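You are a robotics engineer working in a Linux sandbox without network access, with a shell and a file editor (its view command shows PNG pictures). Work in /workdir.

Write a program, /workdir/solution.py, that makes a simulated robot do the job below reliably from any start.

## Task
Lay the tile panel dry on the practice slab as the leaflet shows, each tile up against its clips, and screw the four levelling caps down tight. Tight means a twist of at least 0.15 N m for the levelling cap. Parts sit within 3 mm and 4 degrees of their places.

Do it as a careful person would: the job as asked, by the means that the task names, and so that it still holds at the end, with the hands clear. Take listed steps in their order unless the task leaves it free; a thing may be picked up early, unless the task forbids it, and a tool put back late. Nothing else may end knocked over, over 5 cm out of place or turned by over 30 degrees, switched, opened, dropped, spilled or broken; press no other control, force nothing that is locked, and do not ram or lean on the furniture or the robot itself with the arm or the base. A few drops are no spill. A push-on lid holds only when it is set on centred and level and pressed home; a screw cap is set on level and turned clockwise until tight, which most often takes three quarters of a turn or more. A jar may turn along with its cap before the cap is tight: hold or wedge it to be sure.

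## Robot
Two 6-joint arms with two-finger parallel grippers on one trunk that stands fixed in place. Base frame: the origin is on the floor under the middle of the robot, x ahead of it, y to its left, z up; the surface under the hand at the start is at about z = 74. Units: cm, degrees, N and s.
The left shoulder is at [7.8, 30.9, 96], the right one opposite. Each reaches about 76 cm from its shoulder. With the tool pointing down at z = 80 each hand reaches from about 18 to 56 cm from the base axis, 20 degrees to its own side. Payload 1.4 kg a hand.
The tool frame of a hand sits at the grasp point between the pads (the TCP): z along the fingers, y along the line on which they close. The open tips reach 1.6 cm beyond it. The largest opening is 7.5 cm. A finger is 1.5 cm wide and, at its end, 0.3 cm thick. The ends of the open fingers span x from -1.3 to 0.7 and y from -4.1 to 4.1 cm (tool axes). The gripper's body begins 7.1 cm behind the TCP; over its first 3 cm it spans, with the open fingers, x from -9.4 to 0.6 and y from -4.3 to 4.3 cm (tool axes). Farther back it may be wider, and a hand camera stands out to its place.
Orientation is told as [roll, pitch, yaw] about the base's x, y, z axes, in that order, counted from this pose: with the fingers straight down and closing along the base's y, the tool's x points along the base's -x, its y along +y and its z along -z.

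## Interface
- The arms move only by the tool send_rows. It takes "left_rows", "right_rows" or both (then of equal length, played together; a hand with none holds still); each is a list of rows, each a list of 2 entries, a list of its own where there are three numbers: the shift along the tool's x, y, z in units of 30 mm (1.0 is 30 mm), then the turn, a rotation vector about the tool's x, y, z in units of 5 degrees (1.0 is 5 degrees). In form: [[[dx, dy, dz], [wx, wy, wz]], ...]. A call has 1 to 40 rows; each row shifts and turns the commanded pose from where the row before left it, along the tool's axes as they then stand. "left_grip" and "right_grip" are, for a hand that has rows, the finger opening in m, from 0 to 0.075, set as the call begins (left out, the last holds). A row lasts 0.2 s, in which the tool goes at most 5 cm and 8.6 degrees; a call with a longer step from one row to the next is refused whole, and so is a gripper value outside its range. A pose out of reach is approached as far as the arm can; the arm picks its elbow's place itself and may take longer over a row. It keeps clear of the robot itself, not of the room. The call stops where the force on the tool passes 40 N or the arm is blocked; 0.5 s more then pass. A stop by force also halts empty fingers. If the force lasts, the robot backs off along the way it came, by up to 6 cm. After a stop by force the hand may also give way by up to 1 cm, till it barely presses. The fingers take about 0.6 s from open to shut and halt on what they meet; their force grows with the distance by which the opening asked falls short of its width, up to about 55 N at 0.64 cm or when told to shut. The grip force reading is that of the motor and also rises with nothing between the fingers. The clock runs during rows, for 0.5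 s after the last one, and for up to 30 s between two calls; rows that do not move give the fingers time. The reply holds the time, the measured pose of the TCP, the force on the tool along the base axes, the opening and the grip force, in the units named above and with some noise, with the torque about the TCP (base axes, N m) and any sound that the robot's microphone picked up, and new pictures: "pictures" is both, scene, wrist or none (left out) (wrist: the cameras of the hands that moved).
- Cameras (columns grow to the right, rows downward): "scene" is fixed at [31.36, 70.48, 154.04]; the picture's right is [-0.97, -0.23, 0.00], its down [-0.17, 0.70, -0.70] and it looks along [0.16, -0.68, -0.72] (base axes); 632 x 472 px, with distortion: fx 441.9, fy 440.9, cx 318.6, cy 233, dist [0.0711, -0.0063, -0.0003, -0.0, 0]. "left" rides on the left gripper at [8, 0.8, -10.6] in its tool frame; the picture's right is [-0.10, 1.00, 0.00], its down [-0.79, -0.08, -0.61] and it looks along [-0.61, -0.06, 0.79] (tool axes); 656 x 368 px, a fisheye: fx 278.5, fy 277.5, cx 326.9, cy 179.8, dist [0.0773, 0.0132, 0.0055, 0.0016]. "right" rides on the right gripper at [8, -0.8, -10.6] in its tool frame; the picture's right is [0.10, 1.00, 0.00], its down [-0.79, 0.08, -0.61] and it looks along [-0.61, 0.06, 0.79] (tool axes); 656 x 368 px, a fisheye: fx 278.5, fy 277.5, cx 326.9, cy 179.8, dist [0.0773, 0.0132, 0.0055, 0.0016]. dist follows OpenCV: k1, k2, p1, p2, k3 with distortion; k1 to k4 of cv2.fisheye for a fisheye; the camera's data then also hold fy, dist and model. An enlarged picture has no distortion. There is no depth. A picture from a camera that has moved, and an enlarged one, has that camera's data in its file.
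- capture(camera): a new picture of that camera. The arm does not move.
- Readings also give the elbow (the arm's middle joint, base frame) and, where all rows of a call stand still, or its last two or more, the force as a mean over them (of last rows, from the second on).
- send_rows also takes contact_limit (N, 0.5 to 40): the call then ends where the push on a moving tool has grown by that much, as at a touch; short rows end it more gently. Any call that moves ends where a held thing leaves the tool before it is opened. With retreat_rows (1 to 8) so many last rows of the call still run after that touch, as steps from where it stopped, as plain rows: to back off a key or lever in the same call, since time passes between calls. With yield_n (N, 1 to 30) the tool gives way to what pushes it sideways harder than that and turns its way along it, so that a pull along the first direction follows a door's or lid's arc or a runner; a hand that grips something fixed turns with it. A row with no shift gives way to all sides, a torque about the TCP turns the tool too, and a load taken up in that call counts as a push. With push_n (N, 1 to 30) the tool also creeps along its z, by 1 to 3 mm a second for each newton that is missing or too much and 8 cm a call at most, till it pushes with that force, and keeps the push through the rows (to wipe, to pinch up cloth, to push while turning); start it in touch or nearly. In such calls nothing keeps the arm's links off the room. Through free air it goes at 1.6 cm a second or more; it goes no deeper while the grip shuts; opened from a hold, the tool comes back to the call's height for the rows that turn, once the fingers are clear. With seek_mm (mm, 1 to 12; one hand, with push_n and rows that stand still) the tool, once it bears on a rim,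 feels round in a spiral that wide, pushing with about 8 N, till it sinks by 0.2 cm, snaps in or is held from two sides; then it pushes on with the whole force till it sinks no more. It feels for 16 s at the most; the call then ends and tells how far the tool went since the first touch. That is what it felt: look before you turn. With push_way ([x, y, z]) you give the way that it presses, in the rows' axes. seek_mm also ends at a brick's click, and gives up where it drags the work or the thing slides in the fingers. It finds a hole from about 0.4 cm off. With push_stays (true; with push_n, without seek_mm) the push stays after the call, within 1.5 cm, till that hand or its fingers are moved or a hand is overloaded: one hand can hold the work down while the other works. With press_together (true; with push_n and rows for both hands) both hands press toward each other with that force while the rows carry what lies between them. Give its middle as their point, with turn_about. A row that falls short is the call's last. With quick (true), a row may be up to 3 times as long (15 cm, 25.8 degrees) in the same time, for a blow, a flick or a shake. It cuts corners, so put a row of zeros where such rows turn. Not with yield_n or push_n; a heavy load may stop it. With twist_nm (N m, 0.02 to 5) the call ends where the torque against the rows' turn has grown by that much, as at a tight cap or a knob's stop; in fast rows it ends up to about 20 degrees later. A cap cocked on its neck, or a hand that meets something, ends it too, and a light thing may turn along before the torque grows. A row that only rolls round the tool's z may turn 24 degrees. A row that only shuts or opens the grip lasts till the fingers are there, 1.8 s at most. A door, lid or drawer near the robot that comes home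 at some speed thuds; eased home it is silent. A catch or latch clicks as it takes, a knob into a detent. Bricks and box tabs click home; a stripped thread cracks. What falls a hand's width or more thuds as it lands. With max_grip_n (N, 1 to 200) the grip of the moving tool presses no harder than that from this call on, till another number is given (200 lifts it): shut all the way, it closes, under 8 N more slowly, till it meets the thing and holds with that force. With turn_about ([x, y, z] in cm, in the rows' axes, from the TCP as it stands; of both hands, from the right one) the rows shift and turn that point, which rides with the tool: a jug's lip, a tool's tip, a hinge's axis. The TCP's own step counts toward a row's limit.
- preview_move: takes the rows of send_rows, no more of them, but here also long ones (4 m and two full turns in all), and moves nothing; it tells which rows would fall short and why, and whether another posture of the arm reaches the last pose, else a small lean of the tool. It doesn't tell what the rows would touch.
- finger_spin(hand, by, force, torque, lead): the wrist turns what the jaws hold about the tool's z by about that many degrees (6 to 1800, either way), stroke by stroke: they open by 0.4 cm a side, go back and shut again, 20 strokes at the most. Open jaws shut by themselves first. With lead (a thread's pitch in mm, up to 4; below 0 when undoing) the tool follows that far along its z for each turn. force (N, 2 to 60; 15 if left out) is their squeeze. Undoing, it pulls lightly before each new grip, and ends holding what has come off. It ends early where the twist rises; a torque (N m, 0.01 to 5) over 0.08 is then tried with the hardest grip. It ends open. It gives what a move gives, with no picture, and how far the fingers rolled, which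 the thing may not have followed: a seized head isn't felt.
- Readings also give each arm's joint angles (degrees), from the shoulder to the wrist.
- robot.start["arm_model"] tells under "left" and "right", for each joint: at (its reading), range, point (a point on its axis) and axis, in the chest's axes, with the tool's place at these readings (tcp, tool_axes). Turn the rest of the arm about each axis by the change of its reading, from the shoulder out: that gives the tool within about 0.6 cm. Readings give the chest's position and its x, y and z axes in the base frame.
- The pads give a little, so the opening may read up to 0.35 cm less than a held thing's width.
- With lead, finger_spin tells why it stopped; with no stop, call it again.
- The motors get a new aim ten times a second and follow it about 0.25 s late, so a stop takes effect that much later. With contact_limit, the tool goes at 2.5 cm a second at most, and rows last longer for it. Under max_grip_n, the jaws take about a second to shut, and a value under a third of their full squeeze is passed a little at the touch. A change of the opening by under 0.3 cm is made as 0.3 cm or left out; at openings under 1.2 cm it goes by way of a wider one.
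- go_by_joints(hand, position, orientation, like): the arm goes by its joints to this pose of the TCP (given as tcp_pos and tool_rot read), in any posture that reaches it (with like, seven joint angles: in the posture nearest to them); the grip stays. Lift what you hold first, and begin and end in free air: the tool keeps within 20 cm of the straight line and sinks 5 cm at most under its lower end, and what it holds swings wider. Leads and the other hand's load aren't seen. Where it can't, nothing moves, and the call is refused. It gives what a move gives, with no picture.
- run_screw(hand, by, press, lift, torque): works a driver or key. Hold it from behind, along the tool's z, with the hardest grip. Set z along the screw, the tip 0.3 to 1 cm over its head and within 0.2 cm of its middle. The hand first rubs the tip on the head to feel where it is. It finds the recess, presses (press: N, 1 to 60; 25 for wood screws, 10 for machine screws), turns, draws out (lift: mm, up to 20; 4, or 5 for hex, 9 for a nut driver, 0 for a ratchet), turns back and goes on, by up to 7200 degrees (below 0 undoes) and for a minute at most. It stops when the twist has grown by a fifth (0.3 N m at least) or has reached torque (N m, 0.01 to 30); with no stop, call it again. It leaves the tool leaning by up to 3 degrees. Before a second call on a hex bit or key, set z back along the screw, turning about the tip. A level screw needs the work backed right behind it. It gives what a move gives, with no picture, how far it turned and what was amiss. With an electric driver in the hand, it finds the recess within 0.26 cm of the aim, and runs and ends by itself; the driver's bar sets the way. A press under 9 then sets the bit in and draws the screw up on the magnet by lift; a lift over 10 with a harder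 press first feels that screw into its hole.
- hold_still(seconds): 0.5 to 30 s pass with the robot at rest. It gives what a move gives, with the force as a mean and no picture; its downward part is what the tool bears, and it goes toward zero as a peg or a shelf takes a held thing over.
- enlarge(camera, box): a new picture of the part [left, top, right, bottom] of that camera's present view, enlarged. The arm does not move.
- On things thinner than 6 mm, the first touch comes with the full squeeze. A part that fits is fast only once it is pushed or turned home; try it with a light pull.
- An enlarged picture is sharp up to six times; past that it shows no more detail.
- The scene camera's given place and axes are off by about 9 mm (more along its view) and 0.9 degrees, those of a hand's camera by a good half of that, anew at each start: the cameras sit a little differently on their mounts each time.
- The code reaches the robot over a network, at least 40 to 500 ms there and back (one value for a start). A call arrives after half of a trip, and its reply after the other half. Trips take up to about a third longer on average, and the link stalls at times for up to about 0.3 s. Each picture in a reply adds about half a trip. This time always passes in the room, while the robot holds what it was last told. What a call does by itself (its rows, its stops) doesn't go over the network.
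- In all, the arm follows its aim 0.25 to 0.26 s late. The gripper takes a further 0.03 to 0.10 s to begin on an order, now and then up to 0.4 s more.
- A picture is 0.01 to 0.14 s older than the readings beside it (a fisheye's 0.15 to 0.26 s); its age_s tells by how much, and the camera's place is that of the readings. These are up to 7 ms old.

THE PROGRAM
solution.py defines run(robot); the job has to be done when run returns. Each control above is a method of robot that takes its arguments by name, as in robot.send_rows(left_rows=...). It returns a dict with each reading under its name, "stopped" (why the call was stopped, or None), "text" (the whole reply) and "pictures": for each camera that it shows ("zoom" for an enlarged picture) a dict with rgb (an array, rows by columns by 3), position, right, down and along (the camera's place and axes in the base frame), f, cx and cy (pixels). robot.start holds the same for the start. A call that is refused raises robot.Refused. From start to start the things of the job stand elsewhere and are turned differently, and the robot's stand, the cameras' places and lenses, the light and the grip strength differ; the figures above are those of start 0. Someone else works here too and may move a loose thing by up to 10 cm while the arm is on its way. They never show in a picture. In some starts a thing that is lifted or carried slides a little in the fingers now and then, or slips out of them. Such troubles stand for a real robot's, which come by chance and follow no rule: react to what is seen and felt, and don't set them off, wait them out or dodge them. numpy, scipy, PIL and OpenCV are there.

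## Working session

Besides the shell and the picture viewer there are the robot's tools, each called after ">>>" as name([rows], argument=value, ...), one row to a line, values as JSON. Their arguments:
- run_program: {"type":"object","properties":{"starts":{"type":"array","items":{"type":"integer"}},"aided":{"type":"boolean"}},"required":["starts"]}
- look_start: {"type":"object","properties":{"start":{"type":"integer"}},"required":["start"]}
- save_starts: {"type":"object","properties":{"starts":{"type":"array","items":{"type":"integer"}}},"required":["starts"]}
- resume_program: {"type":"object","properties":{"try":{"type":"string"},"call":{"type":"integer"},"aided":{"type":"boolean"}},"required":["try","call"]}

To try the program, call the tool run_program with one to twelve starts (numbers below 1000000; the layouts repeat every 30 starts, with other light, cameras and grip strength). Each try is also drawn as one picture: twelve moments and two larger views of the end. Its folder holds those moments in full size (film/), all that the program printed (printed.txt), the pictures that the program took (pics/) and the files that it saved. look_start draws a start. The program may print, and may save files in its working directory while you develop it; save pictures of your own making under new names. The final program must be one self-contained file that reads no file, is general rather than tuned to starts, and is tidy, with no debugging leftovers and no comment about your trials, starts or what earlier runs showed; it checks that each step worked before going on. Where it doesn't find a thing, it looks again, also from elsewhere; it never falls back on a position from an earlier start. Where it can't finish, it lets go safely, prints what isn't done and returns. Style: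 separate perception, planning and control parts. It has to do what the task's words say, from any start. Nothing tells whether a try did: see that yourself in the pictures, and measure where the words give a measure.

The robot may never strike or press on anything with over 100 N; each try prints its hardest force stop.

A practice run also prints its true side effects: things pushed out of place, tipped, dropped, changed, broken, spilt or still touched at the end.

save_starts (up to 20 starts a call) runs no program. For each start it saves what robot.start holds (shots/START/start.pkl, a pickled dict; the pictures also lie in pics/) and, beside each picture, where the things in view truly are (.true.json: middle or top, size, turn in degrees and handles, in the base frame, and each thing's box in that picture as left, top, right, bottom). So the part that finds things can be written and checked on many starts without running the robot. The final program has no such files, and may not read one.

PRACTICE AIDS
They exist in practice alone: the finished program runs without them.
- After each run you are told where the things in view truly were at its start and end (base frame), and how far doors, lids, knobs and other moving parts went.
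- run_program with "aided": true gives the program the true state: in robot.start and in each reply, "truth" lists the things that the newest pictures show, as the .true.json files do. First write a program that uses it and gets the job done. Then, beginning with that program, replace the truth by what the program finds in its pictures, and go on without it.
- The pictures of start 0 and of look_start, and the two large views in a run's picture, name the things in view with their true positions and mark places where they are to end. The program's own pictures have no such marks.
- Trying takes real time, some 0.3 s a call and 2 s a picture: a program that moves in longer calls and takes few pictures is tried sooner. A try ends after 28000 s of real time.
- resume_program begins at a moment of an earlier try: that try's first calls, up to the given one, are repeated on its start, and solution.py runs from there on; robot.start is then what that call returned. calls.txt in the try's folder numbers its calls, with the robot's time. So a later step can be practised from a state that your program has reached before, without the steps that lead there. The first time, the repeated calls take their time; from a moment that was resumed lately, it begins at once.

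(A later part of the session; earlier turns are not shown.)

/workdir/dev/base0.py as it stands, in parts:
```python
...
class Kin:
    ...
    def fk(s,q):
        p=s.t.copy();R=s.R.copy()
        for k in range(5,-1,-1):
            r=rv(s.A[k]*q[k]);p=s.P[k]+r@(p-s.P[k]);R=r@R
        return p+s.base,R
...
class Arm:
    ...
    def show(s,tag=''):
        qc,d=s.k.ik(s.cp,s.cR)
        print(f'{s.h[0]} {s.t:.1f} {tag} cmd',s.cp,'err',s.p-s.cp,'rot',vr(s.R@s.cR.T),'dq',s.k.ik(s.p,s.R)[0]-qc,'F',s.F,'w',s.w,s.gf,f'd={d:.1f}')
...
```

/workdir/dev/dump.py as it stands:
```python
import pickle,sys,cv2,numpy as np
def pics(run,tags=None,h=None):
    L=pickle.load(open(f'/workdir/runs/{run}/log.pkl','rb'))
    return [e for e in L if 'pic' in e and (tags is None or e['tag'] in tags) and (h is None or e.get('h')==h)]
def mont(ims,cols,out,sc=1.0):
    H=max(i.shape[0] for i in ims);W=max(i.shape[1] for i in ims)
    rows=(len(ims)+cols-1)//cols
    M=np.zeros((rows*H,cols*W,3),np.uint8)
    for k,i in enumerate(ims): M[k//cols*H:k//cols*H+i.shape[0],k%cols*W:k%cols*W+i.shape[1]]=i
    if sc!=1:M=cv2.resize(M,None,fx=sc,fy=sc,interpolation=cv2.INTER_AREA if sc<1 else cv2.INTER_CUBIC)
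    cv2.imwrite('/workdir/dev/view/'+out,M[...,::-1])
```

View /workdir/dev/view/a.png

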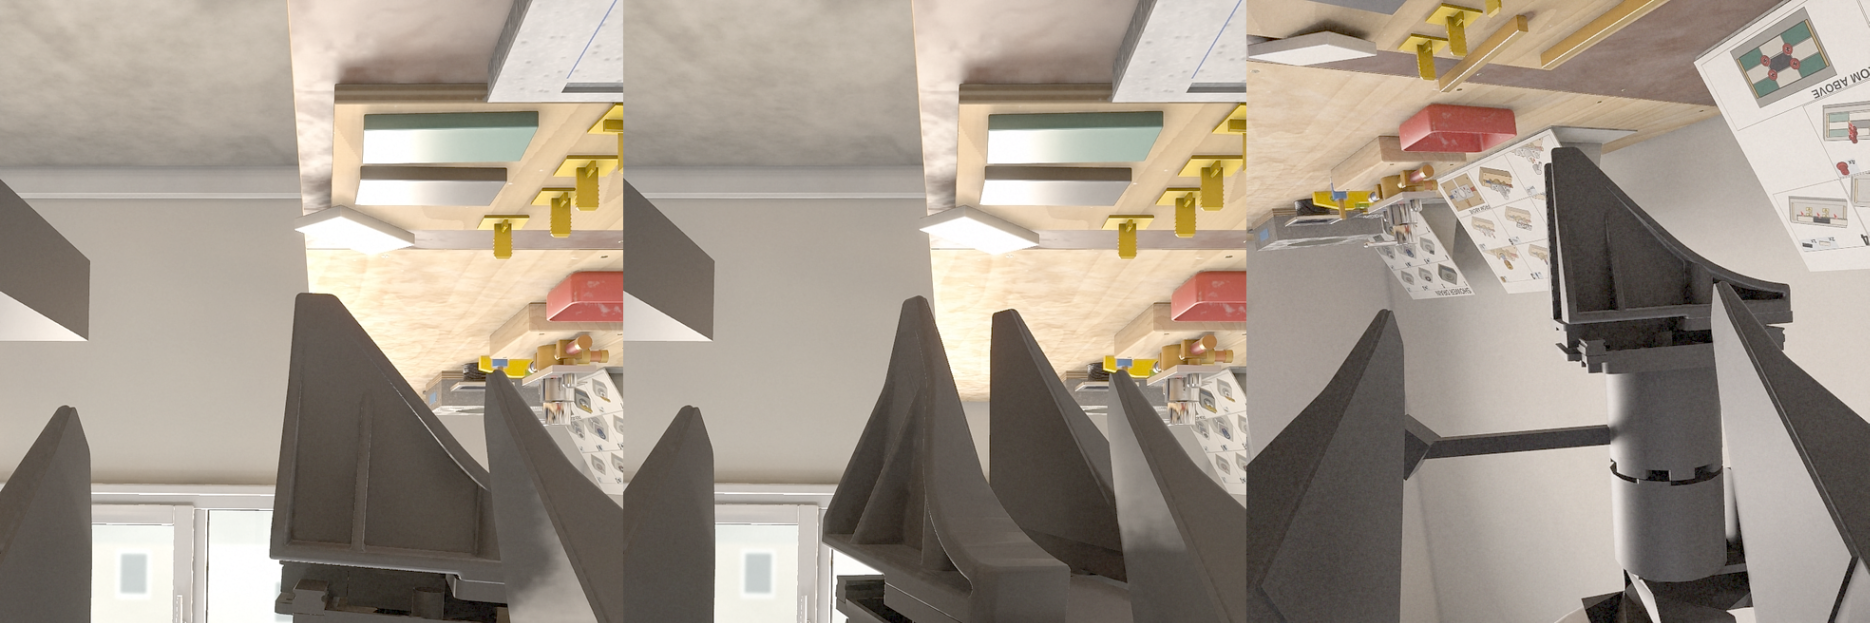

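```bash
cd /workdir/dev; cat > src/10_geometry.py <<'E'


# =============================================================================
# Geometry: poses are 4 x 4 matrices, lengths are in cm, angles in degrees
# =============================================================================

X_AXIS, Y_AXIS, UP = np.eye(3)
FINGERS_DOWN = np.diag([-1.0, 1.0, -1.0])


def unit(v):
    v = np.asarray(v, float)
    return v / np.maximum(np.linalg.norm(v, axis=-1, keepdims=True), 1e-12)


def norm(v):
    return float(np.linalg.norm(v))


def turn(vector):
    """Rotation matrix of a rotation vector."""
    return cv2.Rodrigues(np.radians(np.asarray(vector, float)))[0]


def turn_vector(rotation):
    return np.degrees(Rotation.from_matrix(rotation).as_rotvec())


def turn_between(a, b):
    """The shortest rotation vector that takes direction a to direction b."""
    axis = np.cross(a, b)
    return unit(axis) * math.degrees(math.atan2(norm(axis), np.dot(a, b)))


def pose(position=(0, 0, 0), rotation=None):
    result = np.eye(4)
    result[:3, 3] = position
    if rotation is not None:
        result[:3, :3] = rotation
    return result


def flat_pose(position, yaw=0.0):
    return pose(position, turn(UP * yaw))


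def inverse(p):
    return pose(-p[:3, :3].T @ p[:3, 3], p[:3, :3].T)


def apply(p, points):
    return np.asarray(points, float) @ p[:3, :3].T + p[:3, 3]


def shifted(p, shift):
    return pose(p[:3, 3] + shift, p[:3, :3])


def turned_about(p, vector, centre):
    rotation = turn(vector)
    return pose(centre + rotation @ (p[:3, 3] - centre), rotation @ p[:3, :3])


def moved(p, twist):
    """The pose shifted by twist[:3] and turned about its origin by twist[3:], in outer axes."""
    return pose(p[:3, 3] + twist[:3], turn(twist[3:]) @ p[:3, :3])


def twist_between(a, b):
    """The twist that moves pose a to pose b."""
    return np.concatenate([b[:3, 3] - a[:3, 3], turn_vector(b[:3, :3] @ a[:3, :3].T)])


def yaw_of(p):
    return math.degrees(math.atan2(p[1, 0], p[0, 0]))


def lean_of(p):
    return math.degrees(math.acos(min(1.0, max(-1.0, p[2, 2]))))


def wrap(angle, period=360.0):
    return (angle + period / 2) % period - period / 2


def tool_rotation(yaw, tilt=0.0, roll=0.0):
    """Fingers down, tilted forward about their closing line, rolled sideways, then yawed."""
    return turn(UP * yaw) @ turn(X_AXIS * roll) @ turn(Y_AXIS * -tilt) @ FINGERS_DOWN


def spread_of(shifts, turns, axes=np.eye(3)):
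    """Covariance of a twist, from its standard deviations along the given axes."""
    sigmas = np.concatenate([np.broadcast_to(shifts, 3), np.broadcast_to(turns, 3)])
    root = np.kron(np.eye(2), axes) * sigmas
    return root @ root.T


def derivative(function, x, step=1e-3):
    """Jacobian, as twists, of a function that gives a pose."""
    at_x = function(x)
    return np.stack([twist_between(at_x, function(x + step * e)) for e in np.eye(len(x))], 1) / step


class Solid:
    """A convex solid: its corners, its face planes and the edges between its faces."""

    def __init__(self, corners):
        self.corners = np.asarray(corners, float)
        hull = ConvexHull(self.corners)
        self.planes = np.unique(hull.equations.round(6), axis=0)
        self.edges = []
        for i, neighbours in enumerate(hull.neighbors):
            for k, j in enumerate(neighbours):
                one, other = hull.equations[i, :3], hull.equations[j, :3]
                if i < j and one @ other < 0.9995:
                    a, b = self.corners[np.delete(hull.simplices[i], k)]
                    self.edges.append((a, b, one, other))

    def crossed(self, start, ends, margin=0.0):
        """Which straight stretches from one start pass through the solid, grown by the margin."""
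        at_start = self.planes[:, :3] @ start + self.planes[:, 3] - margin
        change = (ends - start) @ self.planes[:, :3].T
        change[np.abs(change) < 1e-9] = 1e-9
        share = -at_start / change
        enter = np.where(change < 0, share, 0.0).max(axis=-1)
        leave = np.where(change > 0, share, 1.0).min(axis=-1)
        return np.maximum(enter, 0.0) < np.minimum(leave, 1.0)

    def distance(self, points):
        """How far points lie outside the solid, along its face normals."""
        return (points @ self.planes[:, :3].T + self.planes[:, 3]).max(axis=-1)


def oblong(half_x, half_y, z, centre=(0.0, 0.0)):
    return [(centre[0] + i * half_x, centre[1] + j * half_y, z)
            for i, j in ((-1, -1), (1, -1), (1, 1), (-1, 1))]


def block(half_x, half_y, low, high, centre=(0.0, 0.0)):
    return Solid(oblong(half_x, half_y, low, centre) + oblong(half_x, half_y, high, centre))


def ring(radius, z, count=24):
    angles = np.arange(count) * 2 * np.pi / count
    return [(radius * np.cos(a), radius * np.sin(a), z) for a in angles]


class Shape:
    """A thing as convex solids, with points along its edges and along lines that mark it.

    Each point has the direction of its edge and the normals of the two faces that meet there.
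    A marking line is given by its ends and the direction to its darker side.
    """

    def __init__(self, solids, spacing, lines=()):
        self.solids = solids
        self.corners = np.concatenate([solid.corners for solid in solids])
        self.centre = (self.corners.min(axis=0) + self.corners.max(axis=0)) / 2
        self.radius = np.linalg.norm(self.corners - self.centre, axis=1).max()
        edges = [edge + (i,) for i, solid in enumerate(solids) for edge in solid.edges]
        edges += [(a, b, dark, dark, -1) for a, b, dark in lines]
        rows = []
        for a, b, one, other, owner in edges:
            count = max(1, round(norm(b - a) / spacing))
            for share in (np.arange(count) + 0.5) / count:
                rows.append((a + share * (b - a), unit(b - a), one, other, owner))
        self.points, self.along, self.one, self.other, self.owner = map(np.array, zip(*rows))

    def distance(self, points):
        return np.min([solid.distance(points) for solid in self.solids], axis=0)

    def hides(self, eye, points, margin):
        return np.any([solid.crossed(eye, points, margin) for solid in self.solids], axis=0)
E
cat > src/00_head.py <<'E'
"""Lays a dry tile panel on the practice slab and screws its levelling caps tight."""

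import functools
import itertools
import math
from dataclasses import dataclass, field

import cv2
import numpy as np
from scipy import ndimage
from scipy.spatial import ConvexHull
from scipy.spatial.transform import Rotation
E
cat > src/20_things.py <<'E'


# =============================================================================
# The things of the job. The work frame lies on the middle of the slab's top, with x across the
# slab away from the robot and y along it. A part's frame lies in the middle of its underside.
# =============================================================================

SLAB_HALF = (11.54, 17.555)
TABLE_Z, BOARD_Z = -2.2, -1.0
SLAB_Z_IN_BASE = 76.2
ROW_PITCH, TILE_PITCH = 5.36, 10.36
POCKET_HALF, POCKET_DEPTH = (1.553, 1.849), 0.2
GROOVE_HALF, GROOVE_DEPTH, GROOVE_Y = (7.925, 0.534), 0.3, 15.996
POCKETS = [(i * ROW_PITCH / 2, j * TILE_PITCH / 2) for i in (1, -1) for j in (1, -1)]
GROOVES = [(0.0, GROOVE_Y), (0.0, -GROOVE_Y)]
TILE_THICKNESS, STRAP_TOP, CAP_HEIGHT = 1.0, 3.2, 3.4


def rim(centre, half, dark_inside):
    corners = np.array(oblong(*half, 0.0, centre))
    sides = zip(corners, np.roll(corners, -1, axis=0))
    return [(a, b, unit(np.cross(UP, b - a)) * (1 if dark_inside else -1)) for a, b in sides]


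class SlabShape(Shape):
    """The slab, of which only the rims of its top, its pockets and its grooves show clearly."""

    def __init__(self):
        lines = rim((0.0, 0.0), SLAB_HALF, False)
        lines += [line for centre in POCKETS for line in rim(centre, POCKET_HALF, True)]
        lines += [line for centre in GROOVES for line in rim(centre, GROOVE_HALF, True)]
        body = block(*SLAB_HALF, TABLE_Z, 0.0)
        body.edges = []
        super().__init__([body], 0.5, lines)


def clip_shape(p=(1.5, 1.8, 0.2, 0.15, 0.8, 2.95, 0.05, 0.6, STRAP_TOP, 1.25, 0.15, 0.6, 0.8)):
    strap = Solid(oblong(p[3], p[4], p[2]) + oblong(p[3], p[4], p[5]) + oblong(p[6], p[7], p[8]))
    rib = Solid(oblong(p[9], p[10], p[2]) + oblong(p[9], p[10], p[11]) + oblong(p[9], 0.02, p[12]))
    return Shape([block(p[0], p[1], 0.0, p[2]), strap, rib], 0.3)


def cap_shape(p=(1.85, 0.35, 1.25, 0.95, 1.25, CAP_HEIGHT, 0.75)):
    flange = Solid(ring(p[0], 0.0) + ring(p[0], p[1]) + ring(p[2], p[3]))
    body = Solid(ring(p[4], p[3]) + ring(p[4], p[5]))
    return Shape([flange, body], 0.4)


@dataclass(eq=False)
class Kind:
    """A kind of thing. Its colours are blobs in the space of log(r/g), log(b/g) and the log of
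    the brightness, all against the slab's grey: each is a middle and three widths."""
    name: str
    sort: str
    shape: Shape
    colours: list


TILE_SHAPE = Shape([block(2.5, 5.0, 0.0, TILE_THICKNESS)], 0.5)
SLAB = Kind("slab", "slab", SlabShape(), [((0, 0, -0.1), (0.12, 0.12, 0.45))])
WHITE = Kind("white tile", "tile", TILE_SHAPE, [((0, 0, 0), (0.1, 0.1, 0.5))])
GREEN = Kind("green tile", "tile", TILE_SHAPE, [((-0.5, -0.1, -0.6), (0.25, 0.1, 0.5))])
BLACK = Kind("black tile", "tile", TILE_SHAPE, [((0, 0, -1), (0.1, 0.1, 0.5))])
TRIM = Kind("edge trim", "trim", Shape([block(7.85, 0.5, 0.0, 1.3)], 0.5), [((0.3, -0.9, -0.4), (0.2, 0.3, 0.5))])
CLIP = Kind("levelling clip", "clip", clip_shape(), [((0.2, -1.5, -0.4), (0.1, 0.4, 0.5))])
CAP = Kind("levelling cap", "cap", cap_shape(), [((1.2, 0, -1), (0.3, 0.2, 0.6))])
PART_KINDS = (TRIM, CLIP, WHITE, BLACK, GREEN, CAP)


@dataclass(eq=False)
class Part:
    kind: Kind
    pose: np.ndarray


# A finger in the tool frame, as sections from its tip: z, least x, greatest x, thickness.
FINGER_SECTIONS = [(1.6, -0.4, 0.55, 0.3), (-1.05, -2.5, 0.6, 0.72), (-4.0, -6.0, 0.6, 1.9),
                   (-4.7, -9.4, 0.6, 2.2), (-6.6, -9.4, 0.6, 2.5)]
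WIDEST_OPENING = 7.5


def finger_solids(opening, sections):
    def corners(side, z, least, greatest, thickness):
        return [(x, side * (opening / 2 + y), z) for x in (least, greatest) for y in (0, thickness)]
    return [Solid(corners(side, *a) + corners(side, *b))
            for side in (1, -1) for a, b in zip(sections, sections[1:])]


@functools.lru_cache(maxsize=32)
def hand_shape(opening):
    """The gripper with its fingers that far open, in the tool frame."""
    body = block(5.1, 4.3, -10.1, -6.1, (-4.4, 0.0))
    return Shape(finger_solids(opening, FINGER_SECTIONS) + [body], 0.4)


FINGERS = Kind("fingers", "hand", Shape(finger_solids(WIDEST_OPENING, FINGER_SECTIONS[:2]), 0.15),
               [((0, 0, -1.5), (0.2, 0.2, 0.5))])
E
cat > src/30_vision.py <<'E'


# =============================================================================
# Perception: pictures, and fitting the edges of a known shape to them
# =============================================================================

def colour_space(colours):
    red, green, blue = np.moveaxis(np.maximum(colours, 0) + 0.04, -1, 0)
    return np.stack([np.log(red / green), np.log(blue / green), np.log((red + green + blue) / 3)], -1)


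def likeness(kind, colours):
    """From 0 to 1, how well the colours suit a kind of thing."""
    features = colour_space(colours)
    apart = np.min([(((features - np.float32(middle)) / np.float32(widths)) ** 2).sum(axis=-1)
                    for middle, widths in kind.colours], axis=0)
    return 1 / (1 + (apart / 6) ** 2)


class View:
    """One picture with its lens; its colours are given against the slab's grey."""

    def __init__(self, picture, grey):
        self.image = cv2.GaussianBlur(np.float32(picture["rgb"] / grey), (0, 0), 0.6)
        self.size = np.array(self.image.shape[1::-1])
        self.focal = np.array([picture["f"], picture.get("fy", picture["f"])])
        self.centre = np.array([picture["cx"], picture["cy"]])
        self.bend = np.asarray(picture["dist"], float) if picture.get("model") == "fisheye" else None

    def project(self, points):
        """Pixels of points given in the camera's frame."""
        if self.bend is None:
            return points[..., :2] / np.maximum(points[..., 2:], 1e-3) * self.focal + self.centre
        aside = np.hypot(points[..., 0], points[..., 1])
        angle = np.arctan2(aside, points[..., 2])
        bent = angle * np.polyval([*self.bend[::-1], 1.0], angle * angle)
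        return points[..., :2] * (bent / np.maximum(aside, 1e-9))[..., None] * self.focal + self.centre

    def rays(self, pixels):
        """Directions, in the camera's frame, in which the pixels look."""
        flat = (np.asarray(pixels, float) - self.centre) / self.focal
        if self.bend is None:
            return unit(np.concatenate([flat, np.ones_like(flat[..., :1])], -1))
        bent = angle = np.linalg.norm(flat, axis=-1, keepdims=True)
        for _ in range(8):
            angle = (angle + bent / np.polyval([*self.bend[::-1], 1.0], angle * angle)) / 2
        return np.concatenate([unit(flat) * np.sin(angle), np.cos(angle)], -1)

    def shows(self, points, border=4):
        pixels = self.project(points)
        inside = ((pixels > border) & (pixels < self.size - 1 - border)).all(axis=-1)
        return inside & (unit(points)[..., 2] > 0.42)

    def colours(self, pixels):
        """Colours at a grid of pixels."""
        return cv2.remap(self.image, np.float32(pixels), None, cv2.INTER_LINEAR,
                         borderMode=cv2.BORDER_REPLICATE)


@dataclass
class Look:
    """The pictures taken from one place: a wide one first, then enlarged ones."""
    views: list
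    eye: np.ndarray
    tool: np.ndarray
    opening: float

    def in_camera(self, points):
        return apply(inverse(self.eye), points)

    def behind_hand(self, points, margin):
        to_tool = inverse(self.tool)
        hand = hand_shape(round(self.opening, 1))
        return hand.hides(apply(to_tool, self.eye[:3, 3]), apply(to_tool, points), margin)

    def hidden(self, points, others):
        """Which points lie behind the hand or the other parts, or too close to them to tell."""
        result = self.behind_hand(points, 0.12)
        eye = self.eye[:3, 3]
        sight = unit(points - eye)
        for part in others:
            shape, to_part = part.kind.shape, inverse(part.pose)
            centre = apply(part.pose, shape.centre) - eye
            near = centre @ centre - (sight @ centre) ** 2 < (shape.radius + 0.3) ** 2
            if near.any():
                result[near] |= shape.hides(apply(to_part, eye), apply(to_part, points[near]), 0.1)
        return result

    def sees(self, points):
        return self.views[0].shows(self.in_camera(points)) & ~self.behind_hand(points, 0.2)


def visible_edges(shape, placed, look, others):
    """The edge points of a shape that the camera should see, and which of them are its outline.

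    Also gives the share of the outline that nothing else hides."""
    eye = apply(inverse(placed), look.eye[:3, 3])
    sight = unit(eye - shape.points)
    one, other = (sight * shape.one).sum(axis=1), (sight * shape.other).sum(axis=1)
    outline = ((one > 0) != (other > 0)) | (shape.owner < 0)
    crease = (np.minimum(one, other) > 0.15) & ((shape.one * shape.other).sum(axis=1) < 0.85)
    index = np.flatnonzero(outline | crease)
    for i, solid in enumerate(shape.solids if len(shape.solids) > 1 else ()):
        foreign = shape.owner[index] != i
        index = index[~(foreign & solid.crossed(eye, shape.points[index], 0.01))]
        beyond = shape.points[index] - 2 * shape.radius * sight[index]
        outline[index] &= ~((shape.owner[index] != i) & solid.crossed(eye, beyond))
    whole = max(1, outline[index].sum())
    if others is not None:
        index = index[~look.hidden(apply(placed, shape.points[index]), others)]
    return index, outline[index], whole


class Trace:
    """The edge points of a placed shape in one view, and what the picture holds across them.

    slope tells how many pixels each point moves outward for a twist of the shape; strength tells,
    for each point and each of the offsets, how much it looks like the shape's edge there.
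    """

    def __init__(self, kind, placed, look, view, visible, reach):
        shape, (index, outline, _) = kind.shape, visible
        to_camera = inverse(look.eye) @ placed
        shown = view.shows(apply(to_camera, shape.points[index]))
        self.index, self.outline = index[shown], outline[shown]
        self.count = len(self.index)
        if self.count == 0:
            return
        points = apply(placed, shape.points[self.index])
        seen = look.in_camera(points)
        self.pixels = view.project(seen)
        flow = np.stack([view.project(seen + 1e-3 * axis) - self.pixels for axis in look.eye[:3, :3]], -1) / 1e-3
        along = unit(np.einsum("nij,nj->ni", flow, shape.along[self.index] @ placed[:3, :3].T))
        across = np.stack([-along[:, 1], along[:, 0]], 1)
        gain = np.einsum("ni,nij->nj", across, flow)
        outward = (shape.one + shape.other)[self.index] @ placed[:3, :3].T
        sign = np.where((gain * outward).sum(axis=1) < 0, -1.0, 1.0)[:, None]
        self.across, self.gain = across * sign, gain * sign
        self.slope = np.concatenate([self.gain, np.radians(np.cross(points - placed[:3, 3], self.gain))], 1)
        self.step = 0.5 if reach <= 4 else 1.0
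        self._read(kind, view, along, reach)

    def _read(self, kind, view, along, reach):
        near, far = round(1 / self.step), round(2 / self.step)
        count = math.ceil(reach / self.step) + far
        offsets = np.arange(-count, count + 1) * self.step
        line = self.pixels[:, None] + self.across[:, None] * offsets[:, None]
        profile = sum(view.colours(line + k * along[:, None]) for k in (-1, 0, 1)) / 3
        self.offsets = offsets[far:-far]
        inner, outer = profile[:, far - near:-far - near], profile[:, far + near:near - far]
        self.contrast = np.linalg.norm(inner - outer, axis=-1)
        relative = self.contrast / (np.linalg.norm(inner + outer, axis=-1) / 2 + 0.25)
        alike = likeness(kind, profile)
        inside, outside = alike[:, :-2 * far], alike[:, 2 * far:]
        if kind.sort == "slab":
            plausible = inside * ((inner - outer).sum(axis=-1) > 0)
        else:
            plausible = np.where(self.outline[:, None], (0.15 + 0.85 * inside) * (1 - 0.7 * outside),
                                 0.5 * np.minimum(inside, outside))
        self.strength = plausible * relative ** 2 / (relative ** 2 + 0.07 ** 2)

    def matches(self, expected, tolerance):
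        """For each point the offset and the strength of the best edge near where it is expected."""
        before, at, after = self.contrast[:, :-2], self.contrast[:, 1:-1], self.contrast[:, 2:]
        strength = self.strength[:, 1:-1] * (at >= before) * (at > after)
        nearness = np.exp(-0.5 * ((self.offsets[1:-1] - expected[:, None]) / tolerance) ** 2)
        best = np.arange(self.count), np.argmax(strength * nearness * np.sqrt(at), axis=1)
        bend = np.minimum(before[best] - 2 * at[best] + after[best], -1e-6)
        between = np.clip(0.5 * (before[best] - after[best]) / bend, -0.5, 0.5)
        return self.offsets[1:-1][best[1]] + between * self.step, strength[best]


@dataclass
class Fit:
    """agreement: the share of the visible outline that the picture bears out;
    seen: the share of the whole outline that is visible."""
    pose: np.ndarray
    spread: np.ndarray
    agreement: float
    seen: float

    def holds(self, agreement=0.6, seen=0.25):
        return self.agreement >= agreement and self.seen >= seen


def search_twist(trace, spread, offset, information, random):
    """The twist, drawn from the spread, that brings most edge points onto edges."""
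    root = np.linalg.cholesky(spread)
    rows = np.arange(0, trace.count, 1 + trace.count // 150)
    best = np.zeros(6)
    for width in (1.0, 0.5, 0.25, 0.12):
        blur = np.sqrt(((trace.slope @ root) ** 2).sum(axis=1).mean()) * width / 4
        strength = ndimage.gaussian_filter1d(trace.strength, max(blur, 0.5) / trace.step, mode="constant")
        strength = np.pad(strength / max(strength.max(), 1e-6), ((0, 0), (1, 1)))
        twists = best + width * random.standard_normal((500, 6)) @ root.T
        twists[0] = best
        columns = np.rint((twists @ trace.slope[rows].T - trace.offsets[0]) / trace.step).astype(int) + 1
        scores = strength[rows, columns.clip(0, strength.shape[1] - 1)].mean(axis=1)
        scores -= 0.004 * (((twists + offset) @ information) * (twists + offset)).sum(axis=1)
        best = twists[np.argsort(-scores)[:3]].mean(axis=0)
    return best


def refine_twist(traces, offset, information, tolerance):
    """The twist that fits the nearest edges best, with its information and the edges' support."""
    slope = np.concatenate([trace.slope for trace in traces])
    pixels_per_cm = np.concatenate([np.linalg.norm(trace.gain, axis=1) for trace in traces])
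    noise = np.hypot(0.35, 0.015 * pixels_per_cm)
    found = [trace.matches(np.zeros(trace.count), tolerance * 1.5) for trace in traces]
    offsets, strength = (np.concatenate(column) for column in zip(*found))
    twist = np.zeros(6)
    for _ in range(5):
        misfit = (offsets - slope @ twist) / (noise * tolerance)
        weights = strength / (1 + misfit ** 2) ** 2 / noise ** 2 / 3
        total = information + slope.T @ (slope * weights[:, None])
        twist = np.linalg.solve(total, slope.T @ (weights * offsets) - information @ offset)
    return twist, total, (np.abs(offsets - slope @ twist) < 2.2 * noise) & (strength > 0.12)


def fit_shape(kind, guess, spread, look, others=()):
    """Fits a kind's shape to the pictures, from a guess at its pose with that spread.

    others are the parts that may hide it; with None, not even the hand can."""
    information, random = np.linalg.inv(spread), np.random.default_rng(0)
    placed, wide = guess, look.views[0]
    for scale in (1.0, 0.35):
        visible = visible_edges(kind.shape, placed, look, others)
        trace = Trace(kind, placed, look, wide, visible, 1)
        if trace.count < 8:
            return Fit(guess, spread, 0.0, 0.0)
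        doubt = scale * np.sqrt(np.einsum("ni,ij,nj->n", trace.slope, spread, trace.slope).mean())
        if doubt > 0.8:
            trace = Trace(kind, placed, look, wide, visible, min(3 * doubt + 2, 40))
            placed = moved(placed, search_twist(trace, spread * scale ** 2, twist_between(guess, placed),
                                                information, random))
    stages = [([wide], 3.0), ([wide], 1.8)] + [(look.views, 3.0)] * (len(look.views) > 1) + [(look.views, 1.5)]
    for views, tolerance in stages:
        visible = visible_edges(kind.shape, placed, look, others)
        traces = [Trace(kind, placed, look, view, visible, min(4, 2 * tolerance)) for view in views]
        if traces[0].count < 8:
            return Fit(guess, spread, 0.0, 0.0)
        traces = [trace for trace in traces if trace.count]
        twist, total, support = refine_twist(traces, twist_between(guess, placed), information, tolerance)
        placed = moved(placed, twist)
    weights = np.concatenate([np.where(trace.outline, 1.0, 0.3) for trace in traces])
    return Fit(placed, np.linalg.inv(total), float(support @ weights / weights.sum()),
               traces[0].outline.sum() / visible[2])
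E
cat > src/40_arm_model.py <<'E'


# =============================================================================
# Perception: where an arm really is, learnt from its pictures of the slab and of its own fingers
# =============================================================================

UPPER_ARM, FOREARM, ELBOW_BEND = 26.4, math.hypot(6.0, 24.5), math.degrees(math.atan2(6.0, 24.5))
SHOULDER_OFFSET, WRIST_LINK, TOOL_OFFSET = 2.0, 7.4, np.array([4.4, 0.0, 16.63])
LOWEST_JOINTS = np.array([-148.0, -88.0, 31.0, -88.0, 2.0, -118.0])
HIGHEST_JOINTS = np.array([173.0, 118.0, 175.0, 88.0, 178.0, 118.0])


class Linkage:
    """An arm's joints as its motors tell them, in the robot's base frame."""

    def __init__(self, side, chest):
        self.side = side
        self.shoulder = np.asarray(chest) + (6.0, 30.0 * side, 0.0)
        self.flange = np.array([[1, 0, 0], [0, 0, -side], [0, side, 0]], float)

    def chain(self, joints):
        """The points of shoulder, elbow, forearm's end and wrist, and the tool's pose."""
        swing = turn(UP * -self.side * joints[0])
        pitches = np.radians(np.cumsum(joints[1:4]) - (0, ELBOW_BEND, 0))
        links = np.stack([np.sin(pitches), np.zeros(3), np.cos(pitches)], 1) * [[UPPER_ARM], [FOREARM], [WRIST_LINK]]
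        points = self.shoulder + np.cumsum(np.vstack([X_AXIS * SHOULDER_OFFSET, links]), axis=0) @ swing.T
        rotation = (swing @ turn(Y_AXIS * sum(joints[1:4])) @ turn(X_AXIS * -self.side * joints[4])
                    @ turn(Y_AXIS * joints[5]) @ self.flange)
        return points, pose(points[3] + rotation @ TOOL_OFFSET, rotation)

    def tool(self, joints):
        return self.chain(joints)[1]

    def joints(self, tool):
        """The joint angles for a pose of the tool. Beyond reach the elbow's angle runs out of range."""
        wrist = tool[:3, 3] - tool[:3, :3] @ TOOL_OFFSET - self.shoulder
        swing = math.degrees(math.atan2(wrist[1], wrist[0]))
        rotation = turn(UP * -swing) @ tool[:3, :3]
        roll = math.degrees(math.acos(min(1.0, max(-1.0, -self.side * rotation[1, 2]))))
        pitch = math.atan2(rotation[0, 2], rotation[2, 2]) % (2 * math.pi)
        out = math.hypot(wrist[0], wrist[1]) - SHOULDER_OFFSET - WRIST_LINK * math.sin(pitch)
        up = wrist[2] - WRIST_LINK * math.cos(pitch)
        cosine = (out * out + up * up - UPPER_ARM ** 2 - FOREARM ** 2) / (2 * UPPER_ARM * FOREARM)
        bend = math.acos(min(1.0, max(-1.0, cosine)))
        lift = math.degrees(math.atan2(out, up) - math.atan2(FOREARM * math.sin(bend), UPPER_ARM + FOREARM * math.cos(bend)))
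        elbow, pitch = math.degrees(bend) + ELBOW_BEND, math.degrees(pitch)
        spin = (turn(Y_AXIS * pitch) @ turn(X_AXIS * -self.side * roll) @ self.flange).T @ rotation
        return np.array([-self.side * swing, lift, elbow - 100 * max(0.0, cosine - 1), pitch - lift - elbow, roll,
                         -self.side * math.degrees(math.atan2(spin[1, 0], spin[0, 0]))])

    def levers(self, joints):
        """The lever with which the hand's weight turns each joint."""
        points, tool = self.chain(joints)
        weight = points[3] + 7.0 * tool[:3, 2]
        swing = turn(UP * -self.side * joints[0])
        out = (weight - points[:3]) @ swing[:, 0]
        aside = self.side * (weight - points[3]) @ swing[:, 1]
        return np.array([0.0, out[0] - 40.0, out[1] - 25.0, out[2], aside, 0.0])


class Calibration:
    """A Kalman filter over the errors of one arm: where its readings put the tool in the work frame.

    The state holds the joints' offsets, their play, their sag under the hand's weight, a shift of
    the whole arm, the camera's seat on the hand, and a passing rest that fades as the arm moves on.
    """

    OFFSET, PLAY, SAG, SHIFT, SEAT, REST = (slice(0, 6), slice(6, 12), slice(12, 18), slice(18, 21),
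                                            slice(21, 27), slice(27, 33))
    REST_SIGMAS = np.array([0.04, 0.04, 0.04, 0.1, 0.1, 0.1])

    def __init__(self, linkage, camera_in_tool):
        self.linkage, self.camera_in_tool = linkage, camera_in_tool
        self.base = pose((0, 0, -SLAB_Z_IN_BASE))
        self.state = np.zeros(33)
        self.state[self.PLAY] = (0.23, 0.07, 0.02, 0.06, 0.13, 0.15)
        self.state[self.SAG] = (0, 0, 0, 0.04, 0.03, 0)
        self.spread = np.diag(np.concatenate([
            [2.0] * 6, [0.06] * 6, (1e-4, 0.01, 0.01, 0.03, 0.03, 1e-4), (2.0, 2.0, 0.5),
            [0.6] * 3, [0.6] * 3, self.REST_SIGMAS]) ** 2)

    def true_joints(self, joints, slack, state):
        return (joints + state[self.OFFSET] - state[self.PLAY] * slack
                + state[self.SAG] * self.linkage.levers(joints))

    def tool(self, joints, slack, state=None):
        """The tool's pose for these readings; slack is the side of its play that each joint trails on."""
        state = self.state if state is None else state
        arm = self.base @ self.linkage.tool(self.true_joints(joints, slack, state))
        return moved(shifted(arm, state[self.SHIFT]), state[self.REST])

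    def camera(self, state=None):
        """The camera's pose in the tool frame."""
        return moved(self.camera_in_tool, (self.state if state is None else state)[self.SEAT])

    def joints(self, tool, slack=0.0):
        """The readings at which the tool stands at this pose."""
        arm = shifted(moved(tool, -self.state[self.REST]), -self.state[self.SHIFT])
        true = self.linkage.joints(inverse(self.base) @ arm)
        rough = true - self.state[self.OFFSET]
        return rough + true - self.true_joints(rough, slack, self.state)

    def travel(self, change):
        """Lets the passing rest fade after the joints have turned by that much."""
        kept = math.exp(-0.05 - np.abs(change).max() / 10)
        fade = np.ones(33)
        fade[self.REST] = kept
        self.state *= fade
        self.spread *= np.outer(fade, fade)
        self.spread[self.REST, self.REST] += np.diag((1 - kept ** 2) * self.REST_SIGMAS ** 2)

    def learn(self, shows, measure):
        """Learns from a fit. shows(state) is the pose at which a thing should be seen;
        measure(pose, spread) fits it, or gives None."""
        slope = derivative(shows, self.state)
        spread = slope @ self.spread @ slope.T
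        fit = measure(shows(self.state), spread)
        if fit is not None:
            gain = self.spread @ slope.T @ np.linalg.inv(spread)
            for _ in range(3):
                self.state = self.state + gain @ twist_between(shows(self.state), fit.pose)
            self.spread = self.spread - gain @ (spread - fit.spread) @ gain.T
        return fit
E
cat > lib.py <<'E'
import glob,pickle,time,sys,os
for f in sorted(glob.glob('/workdir/dev/src/*.py')): exec(compile(open(f).read(),f,'exec'))
np.set_printoptions(precision=2,suppress=True,linewidth=170)
from dump import mont
def draw(im,kind,placed,look,view,others=(),col=(0,255,255),sc=1):
    vis=visible_edges(kind.shape,placed,look,others);t=Trace(kind,placed,look,view,vis,2)
    if t.count:
        for p,o in zip(t.pixels,t.outline):cv2.circle(im,tuple(int(round(((x+.5)*sc-.5)*8)) for x in p),8,col if o else (255,0,255),-1,cv2.LINE_AA,3)
def img(view,sc=1):
    im=np.clip(view.image*175,0,255).astype(np.uint8)
    return cv2.resize(im,None,fx=sc,fy=sc,interpolation=cv2.INTER_CUBIC) if sc!=1 else im.copy()
E
cat > t1.py <<'E'
exec(open('/workdir/dev/lib.py').read())
ns={};exec(open('/workdir/dev/base0.py').read(),ns)
rng=np.random.default_rng(0)
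for h,s in(('left',1),('right',-1)):
    k=ns['Kin'](h);l=Linkage(s,ns['CHEST'])
    for i in range(3):
        q=np.array([10,40,70,50,90,0])+rng.normal(size=6)*15
        print(np.abs(pose(*k.fk(q))-l.tool(q)).max(),np.abs(l.joints(l.tool(q))-q).max(),l.levers(q))
t=time.time()
for i in range(1000):l.joints(l.tool(q))
print(time.time()-t)
for k in (SLAB,WHITE,TRIM,CLIP,CAP,FINGERS):print(k.name,len(k.shape.points))
print(len(hand_shape(7.5).points))
E
python3 t1.py
```

```text
2.1316282072803006e-14 4.263256414560601e-14 [ 0.    3.44  2.17  2.69 -0.98  0.  ]
7.105427357601002e-15 7.105427357601002e-14 [ 0.   14.54  8.12  8.27 -1.14  0.  ]
2.842170943040401e-14 6.394884621840902e-14 [ 0.   11.5  10.72 11.44 -0.99  0.  ]
3.552713678800501e-15 2.842170943040401e-14 [ 0.    2.   -4.8  -3.51 -1.21  0.  ]
7.105427357601002e-15 1.4210854715202004e-14 [ 0.   12.53 10.07  9.89 -0.84  0.  ]
1.4210854715202004e-14 1.4210854715202004e-14 [0.   5.37 4.53 4.31 0.39 0.  ]
0.1038370132446289
slab 472
white tile 128
edge trim 144
levelling clip 226
levelling cap 336
fingers 300
1078
```

```bash
cd /workdir/dev; cat > src/50_search.py <<'E'


# =============================================================================
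# Perception: finding the slab and the parts in a picture
# =============================================================================

class TopView:
    """A picture redrawn as seen from above on a level plane; rows run along x, columns along y."""

    def __init__(self, look, low, high, z, cell):
        self.low, self.cell, self.z = np.asarray(low, float), cell, z
        xs, ys = (np.arange(a, b, cell) for a, b in zip(low, high))
        points = np.stack(np.meshgrid(xs, ys, [z], indexing="ij"), -1)[:, :, 0]
        self.colours = look.views[0].colours(look.views[0].project(look.in_camera(points)))
        coarse = points[1::3, 1::3]
        seen = np.float32(look.sees(coarse.reshape(-1, 3)).reshape(coarse.shape[:2]))
        self.seen = cv2.resize(seen, points.shape[1::-1], interpolation=cv2.INTER_NEAREST)

    def mean(self, values, half, yaw, centre=(0.0, 0.0), hole=None):
        """At each cell the mean of the values over a turned oblong, and the share of it that is seen."""
        reach = math.ceil((math.hypot(*half) + math.hypot(*centre)) / self.cell)
        cells = np.stack(np.mgrid[-reach:reach + 1, -reach:reach + 1], -1) * self.cell
        local = np.abs(cells @ turn(UP * yaw)[:2, :2] - centre)
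        kernel = np.float32((local <= half).all(axis=-1) & ((local > hole).any(axis=-1) if hole else True))
        kernel /= kernel.sum()
        share = cv2.filter2D(self.seen, -1, kernel, borderType=cv2.BORDER_CONSTANT)
        total = cv2.filter2D(np.float32(values) * self.seen, -1, kernel, borderType=cv2.BORDER_CONSTANT)
        return total / np.maximum(share, 0.02), share

    def peaks(self, scores, yaws, apart, least, count):
        """The best places, as flat poses, from one map of scores for each yaw."""
        best, turned = np.max(scores, axis=0), np.argmax(scores, axis=0)
        tops = np.argwhere((best == ndimage.maximum_filter(best, round(apart / self.cell) * 2 + 1)) & (best > least))
        tops = sorted(map(tuple, tops), key=lambda cell: -best[cell])[:count]
        return [flat_pose((*(self.low + np.array(cell) * self.cell), self.z), yaws[turned[cell]]) for cell in tops]


def slab_guesses(look):
    """Where a bright, even oblong of the slab's size shows; the look is in the base's axes."""
    top = TopView(look, (15, -50), (85, 50), 0.0, 0.6)
    bright = np.log(top.colours[..., 2] + 0.1)
    yaws, scores = np.arange(-24, 25, 4), []
    inner, outer = np.array(SLAB_HALF) - 0.5, np.array(SLAB_HALF) + 2.0
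    for yaw in yaws:
        inside, share = top.mean(bright, inner, yaw)
        scatter = np.sqrt(np.maximum(top.mean(bright ** 2, inner, yaw)[0] - inside ** 2, 0))
        around, _ = top.mean(bright, outer, yaw, hole=SLAB_HALF)
        scores.append((inside - around - scatter) * np.minimum(share / 0.6, 1))
    return top.peaks(scores, yaws, 3.0, 0.05, 3)


def slab_grey(picture, look, slab):
    """The colour of the slab's top in a picture."""
    across, along = np.meshgrid(np.linspace(-7, 7, 15), np.linspace(-13, 13, 27))
    points = apply(slab, np.stack([across.ravel(), along.ravel(), np.zeros(across.size)], 1))
    pixels = look.views[0].project(look.in_camera(points[look.sees(points)])).round().astype(int)
    return np.median(picture["rgb"][pixels[:, 1], pixels[:, 0]], axis=0) if len(pixels) > 30 else None


class Eye:
    """A hand's camera with what has been learnt about it and its arm."""

    def __init__(self, linkage, picture, tool_as_read):
        axes = np.stack([picture["right"], picture["down"], picture["along"]], 1)
        camera = pose(picture["position"], Rotation.from_matrix(axes).as_matrix())
        self.calibration = Calibration(linkage, inverse(tool_as_read) @ camera)
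        self.grey = np.full(3, 170.0)
        self.joints = self.slack = None

    def look(self, pictures, joints, slack, opening):
        self.joints, self.slack = joints, slack
        return self._update(Look([View(picture, self.grey) for picture in pictures], None, None, opening))

    def _update(self, look):
        look.tool = self.calibration.tool(self.joints, self.slack)
        look.eye = look.tool @ self.calibration.camera()
        return look

    def find_slab(self, picture, joints, slack, opening):
        """Searches the picture for the slab and, if it is there, makes it the work frame."""
        calibration, fits = self.calibration, []
        look = self.look([picture], joints, slack, opening)
        for guess in slab_guesses(look):
            grey = slab_grey(picture, look, guess)
            if grey is not None:
                trial = Look([View(picture, grey)], look.eye, look.tool, opening)
                fit = fit_shape(SLAB, guess, spread_of(1.2, 3.0), trial)
                fits.append((fit_shape(SLAB, fit.pose, spread_of(0.4, 1.0), trial), grey))
        fits = [(fit, grey) for fit, grey in fits if fit.holds(0.7, 0.45)]
        if not fits:
            return False
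        fit, self.grey = max(fits, key=lambda pair: pair[0].agreement * pair[0].seen)
        calibration.base = inverse(flat_pose((*fit.pose[:2, 3], 0.0), yaw_of(fit.pose))) @ calibration.base
        seen_at = inverse(look.eye) @ fit.pose
        look = self.look([picture], joints, slack, opening)
        return self.learn_from_slab(look, (), look.eye @ seen_at)

    def learn_from_slab(self, look, parts, found=None):
        """Corrects the calibration, and the look with it, by where the slab shows."""
        calibration = self.calibration

        def shows(state):
            return look.eye @ inverse(calibration.tool(self.joints, self.slack, state) @ calibration.camera(state))

        def measure(guess, spread):
            if found is not None:
                guess, spread = found, spread_of(0.3, 1.0)
            fit = fit_shape(SLAB, guess, spread, look, parts)
            return fit if fit.holds(0.6, 0.08) else None

        self.last = calibration.learn(shows, measure)
        self._update(look)
        return self.last is not None

    def learn_from_fingers(self, look):
        """Corrects the camera's seat by where the open fingers show."""
        def measure(guess, spread):
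            fit = fit_shape(FINGERS, guess, spread, look, None)
            return fit if fit.holds(0.5) else None

        self.last = self.calibration.learn(lambda state: look.eye @ inverse(self.calibration.camera(state)), measure)
        self._update(look)
        return self.last is not None
E
cat > ds.py <<'E'
exec(open('/workdir/dev/lib.py').read())
CHEST=np.array([-0.01,0.02,96.01])
def entries(run):
    "yields (hand,tag,[pics],joints,slack,opening) and truth"
    L=pickle.load(open(f'/workdir/runs/{run}/log.pkl','rb'));out=[];cmd={}
    for e in L:
        if 'cp' in e: cmd[e['h']]=pose(e['cp'],e['cR'])
        elif 'pic' in e and 'h' in e:
            lk=Linkage(1 if e['h']=='left' else -1,CHEST);T=pose(e['p'],e['R']);q=lk.joints(T)
            if e['pic'].get('model')!='fisheye': out[-1]['pics'].append(e['pic']);continue
            out.append(dict(h=e['h'],tag=e['tag'],pics=[e['pic']],q=q,T=T,slack=np.tanh((lk.joints(cmd[e['h']])-q)/0.3),w=e['w'],lk=lk))
    return out,L[0]
E
cat > t2.py <<'E'
exec(open('/workdir/dev/ds.py').read())
ims=[]
for s in range(12):
    E,S=entries(f'007_start{s}')
    for h in('left','right'):
        es=[e for e in E if e['h']==h];e=es[0];eye=Eye(e['lk'],e['pics'][0],e['T']);t=time.time()
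        ok=eye.find_slab(e['pics'][0],e['q'],e['slack'],e['w']);o=[]
        print(s,h,ok,'%.2fs'%(time.time()-t),inverse(eye.calibration.base)[:3,3]-S['S'],eye.grey,end=' ')
        for i,e in enumerate(es):
            if s==6 and h=='right' and i>2:break
            eye.calibration.travel(e['q']-eye.joints);look=eye.look(e['pics'],e['q'],e['slack'],e['w']);e0=look.eye.copy();t=time.time()
            ok=eye.learn_from_slab(look,());d=twist_between(e0@pose((0,0,15)),look.eye@pose((0,0,15)))
            print('%.2f/%.2f'%(eye.last.agreement,norm(d[:3])) if ok else '-',end=' ')
            if i==0 and s<6:
                im=img(look.views[0]);draw(im,SLAB,np.eye(4),look,look.views[0]);ims.append(im)
        print('%.3f'%(time.time()-t))
mont(ims,3,'a.png',0.9)
E
python3 t2.py
```

```text
0 left True 0.39s [0.79 1.85 0.  ] [195. 199. 203.] 0.99/0.00 0.98/1.24 0.97/0.44 0.98/0.01 0.98/0.09 1.00/0.17 1.00/0.13 1.00/0.20 1.00/0.07 1.00/0.17 0.033
0 right True 0.36s [-1.4   2.45  0.  ] [198. 197. 195.] 0.98/0.00 - 0.99/1.66 - - - - - 0.95/1.75 - 0.023
1 left True 0.38s [-0.55  1.76  0.  ] [204. 199. 196.] 0.99/0.00 0.80/0.41 0.98/0.83 0.90/0.19 0.99/0.06 0.97/0.28 1.00/0.09 - 0.99/0.22 0.98/0.11 0.032
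1 right True 0.38s [-1.09 -0.71  0.  ] [184. 184. 186.] 0.95/0.01 0.90/0.53 0.99/0.21 0.99/0.44 0.99/0.21 1.00/0.11 0.93/0.08 1.00/0.29 0.98/0.10 0.95/0.15 0.028
2 left True 0.42s [ 1.19 -1.77  0.  ] [185. 178. 171.] 0.99/0.00 0.80/0.20 0.97/0.97 0.91/0.10 1.00/0.08 0.95/0.19 0.99/0.24 1.00/0.41 0.98/0.12 0.99/0.10 0.037
2 right True 0.41s [-1.17 -2.25  0.  ] [176. 176. 169.] 0.97/0.00 - 0.97/0.88 - - - 1.00/2.31 - 0.99/0.25 0.95/0.12 0.026
3 left True 0.40s [1.07 0.01 0.  ] [147. 141. 139.] 1.00/0.00 1.00/0.31 1.00/0.22 0.96/0.28 0.98/0.08 0.99/0.16 1.00/0.05 - 0.99/0.15 1.00/0.22 0.031
3 right True 0.38s [ 0.32 -0.33  0.  ] [213. 198. 190.] 0.89/0.01 0.91/0.45 0.85/0.57 0.97/0.16 0.97/0.16 - 0.76/0.52 - 0.96/0.12 - 0.024
4 left True 0.37s [-0.64  1.63  0.  ] [182. 180. 170.] 0.97/0.00 0.89/0.60 0.97/1.04 0.92/0.39 0.97/0.28 1.00/0.24 1.00/0.16 - 1.00/0.16 0.97/0.29 0.030
4 right True 0.39s [0.59 0.43 0.  ] [172. 170. 162.] 1.00/0.00 0.94/0.53 0.98/0.36 1.00/0.21 1.00/0.04 0.99/0.30 0.92/0.12 - 1.00/0.25 0.96/0.26 0.027
5 left True 0.37s [-3.35  1.4   0.  ] [154. 151. 149.] 0.99/0.00 0.98/0.60 0.98/0.51 0.92/0.66 0.99/0.06 1.00/0.31 1.00/0.18 - 1.00/0.15 0.99/0.11 0.029
5 right True 0.38s [-1.67  1.59  0.  ] [174. 172. 169.] 0.97/0.00 0.95/0.11 0.98/0.19 0.94/0.24 1.00/0.05 1.00/0.20 0.99/0.07 0.99/0.20 1.00/0.16 - 0.023
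6 left True 0.35s [-1.75  1.94  0.  ] [145. 146. 148.] 0.97/0.00 0.72/0.49 0.99/0.49 0.97/0.43 1.00/0.04 1.00/0.10 0.99/0.03 1.00/0.15 1.00/0.07 1.00/0.07 0.030
6 right True 0.34s [0.85 1.41 0.  ] [191. 196. 195.] 1.00/0.00 0.74/0.26 1.00/0.49 0.033
7 left True 0.34s [-0.17  0.49  0.  ] [175. 171. 170.] 1.00/0.00 0.92/0.32 0.93/0.31 0.98/0.22 0.96/0.09 0.99/0.14 1.00/0.10 1.00/0.20 1.00/0.02 0.84/0.06 0.034
7 right True 0.36s [0.25 1.87 0.  ] [215. 208. 204.] 0.98/0.00 0.82/0.62 0.96/0.52 1.00/0.33 1.00/0.33 0.99/0.20 0.91/0.13 0.98/0.19 0.99/0.16 - 0.025
8 left True 0.36s [-1.43 -0.01  0.  ] [228. 227. 218.] 1.00/0.00 0.80/0.72 0.95/0.67 0.96/0.37 0.98/0.17 1.00/0.16 1.00/0.21 1.00/0.06 1.00/0.14 0.80/0.17 0.030
8 right True 0.39s [0.1  0.29 0.  ] [253.  246.  233.5] 0.97/0.00 0.92/0.42 0.92/0.36 0.84/0.31 1.00/0.02 0.98/0.30 0.86/0.07 0.98/0.19 0.98/0.06 - 0.028
9 left True 0.36s [0.36 1.77 0.  ] [169. 167. 164.] 0.97/0.00 0.77/0.50 0.86/0.51 0.92/0.16 0.97/0.10 0.98/0.37 - 1.00/0.39 1.00/0.26 1.00/0.39 0.033
9 right True 0.40s [-0.16  0.75  0.  ] [168. 175. 176.] 0.96/0.00 0.90/0.60 0.88/0.70 0.99/0.43 1.00/0.13 0.87/0.33 0.76/0.23 - - - 0.026
10 left True 0.35s [-0.62 -0.53  0.  ] [190. 191. 191.] 0.99/0.00 0.93/0.65 0.93/0.21 0.95/0.16 0.96/0.05 0.96/0.18 0.99/0.11 1.00/0.25 0.98/0.09 0.99/0.32 0.035
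10 right True 0.38s [0.15 0.24 0.  ] [200. 197. 197.] 0.94/0.00 0.85/0.88 0.86/0.83 0.97/0.57 0.98/0.10 0.94/0.30 0.87/0.18 - 0.95/0.34 0.68/0.20 0.026
11 left True 0.41s [-0.6  -1.27  0.  ] [211. 212. 214.] 1.00/0.00 1.00/0.15 1.00/0.27 0.90/0.22 0.98/0.07 1.00/0.36 1.00/0.07 - 1.00/0.14 1.00/0.17 0.029
11 right True 0.38s [ 0.29 -0.47  0.  ] [241. 231. 229.] 0.93/0.00 0.88/1.03 0.86/1.03 0.99/0.04 0.99/0.08 0.94/0.24 0.77/0.23 0.96/0.11 0.95/0.07 0.87/0.18 0.024
```

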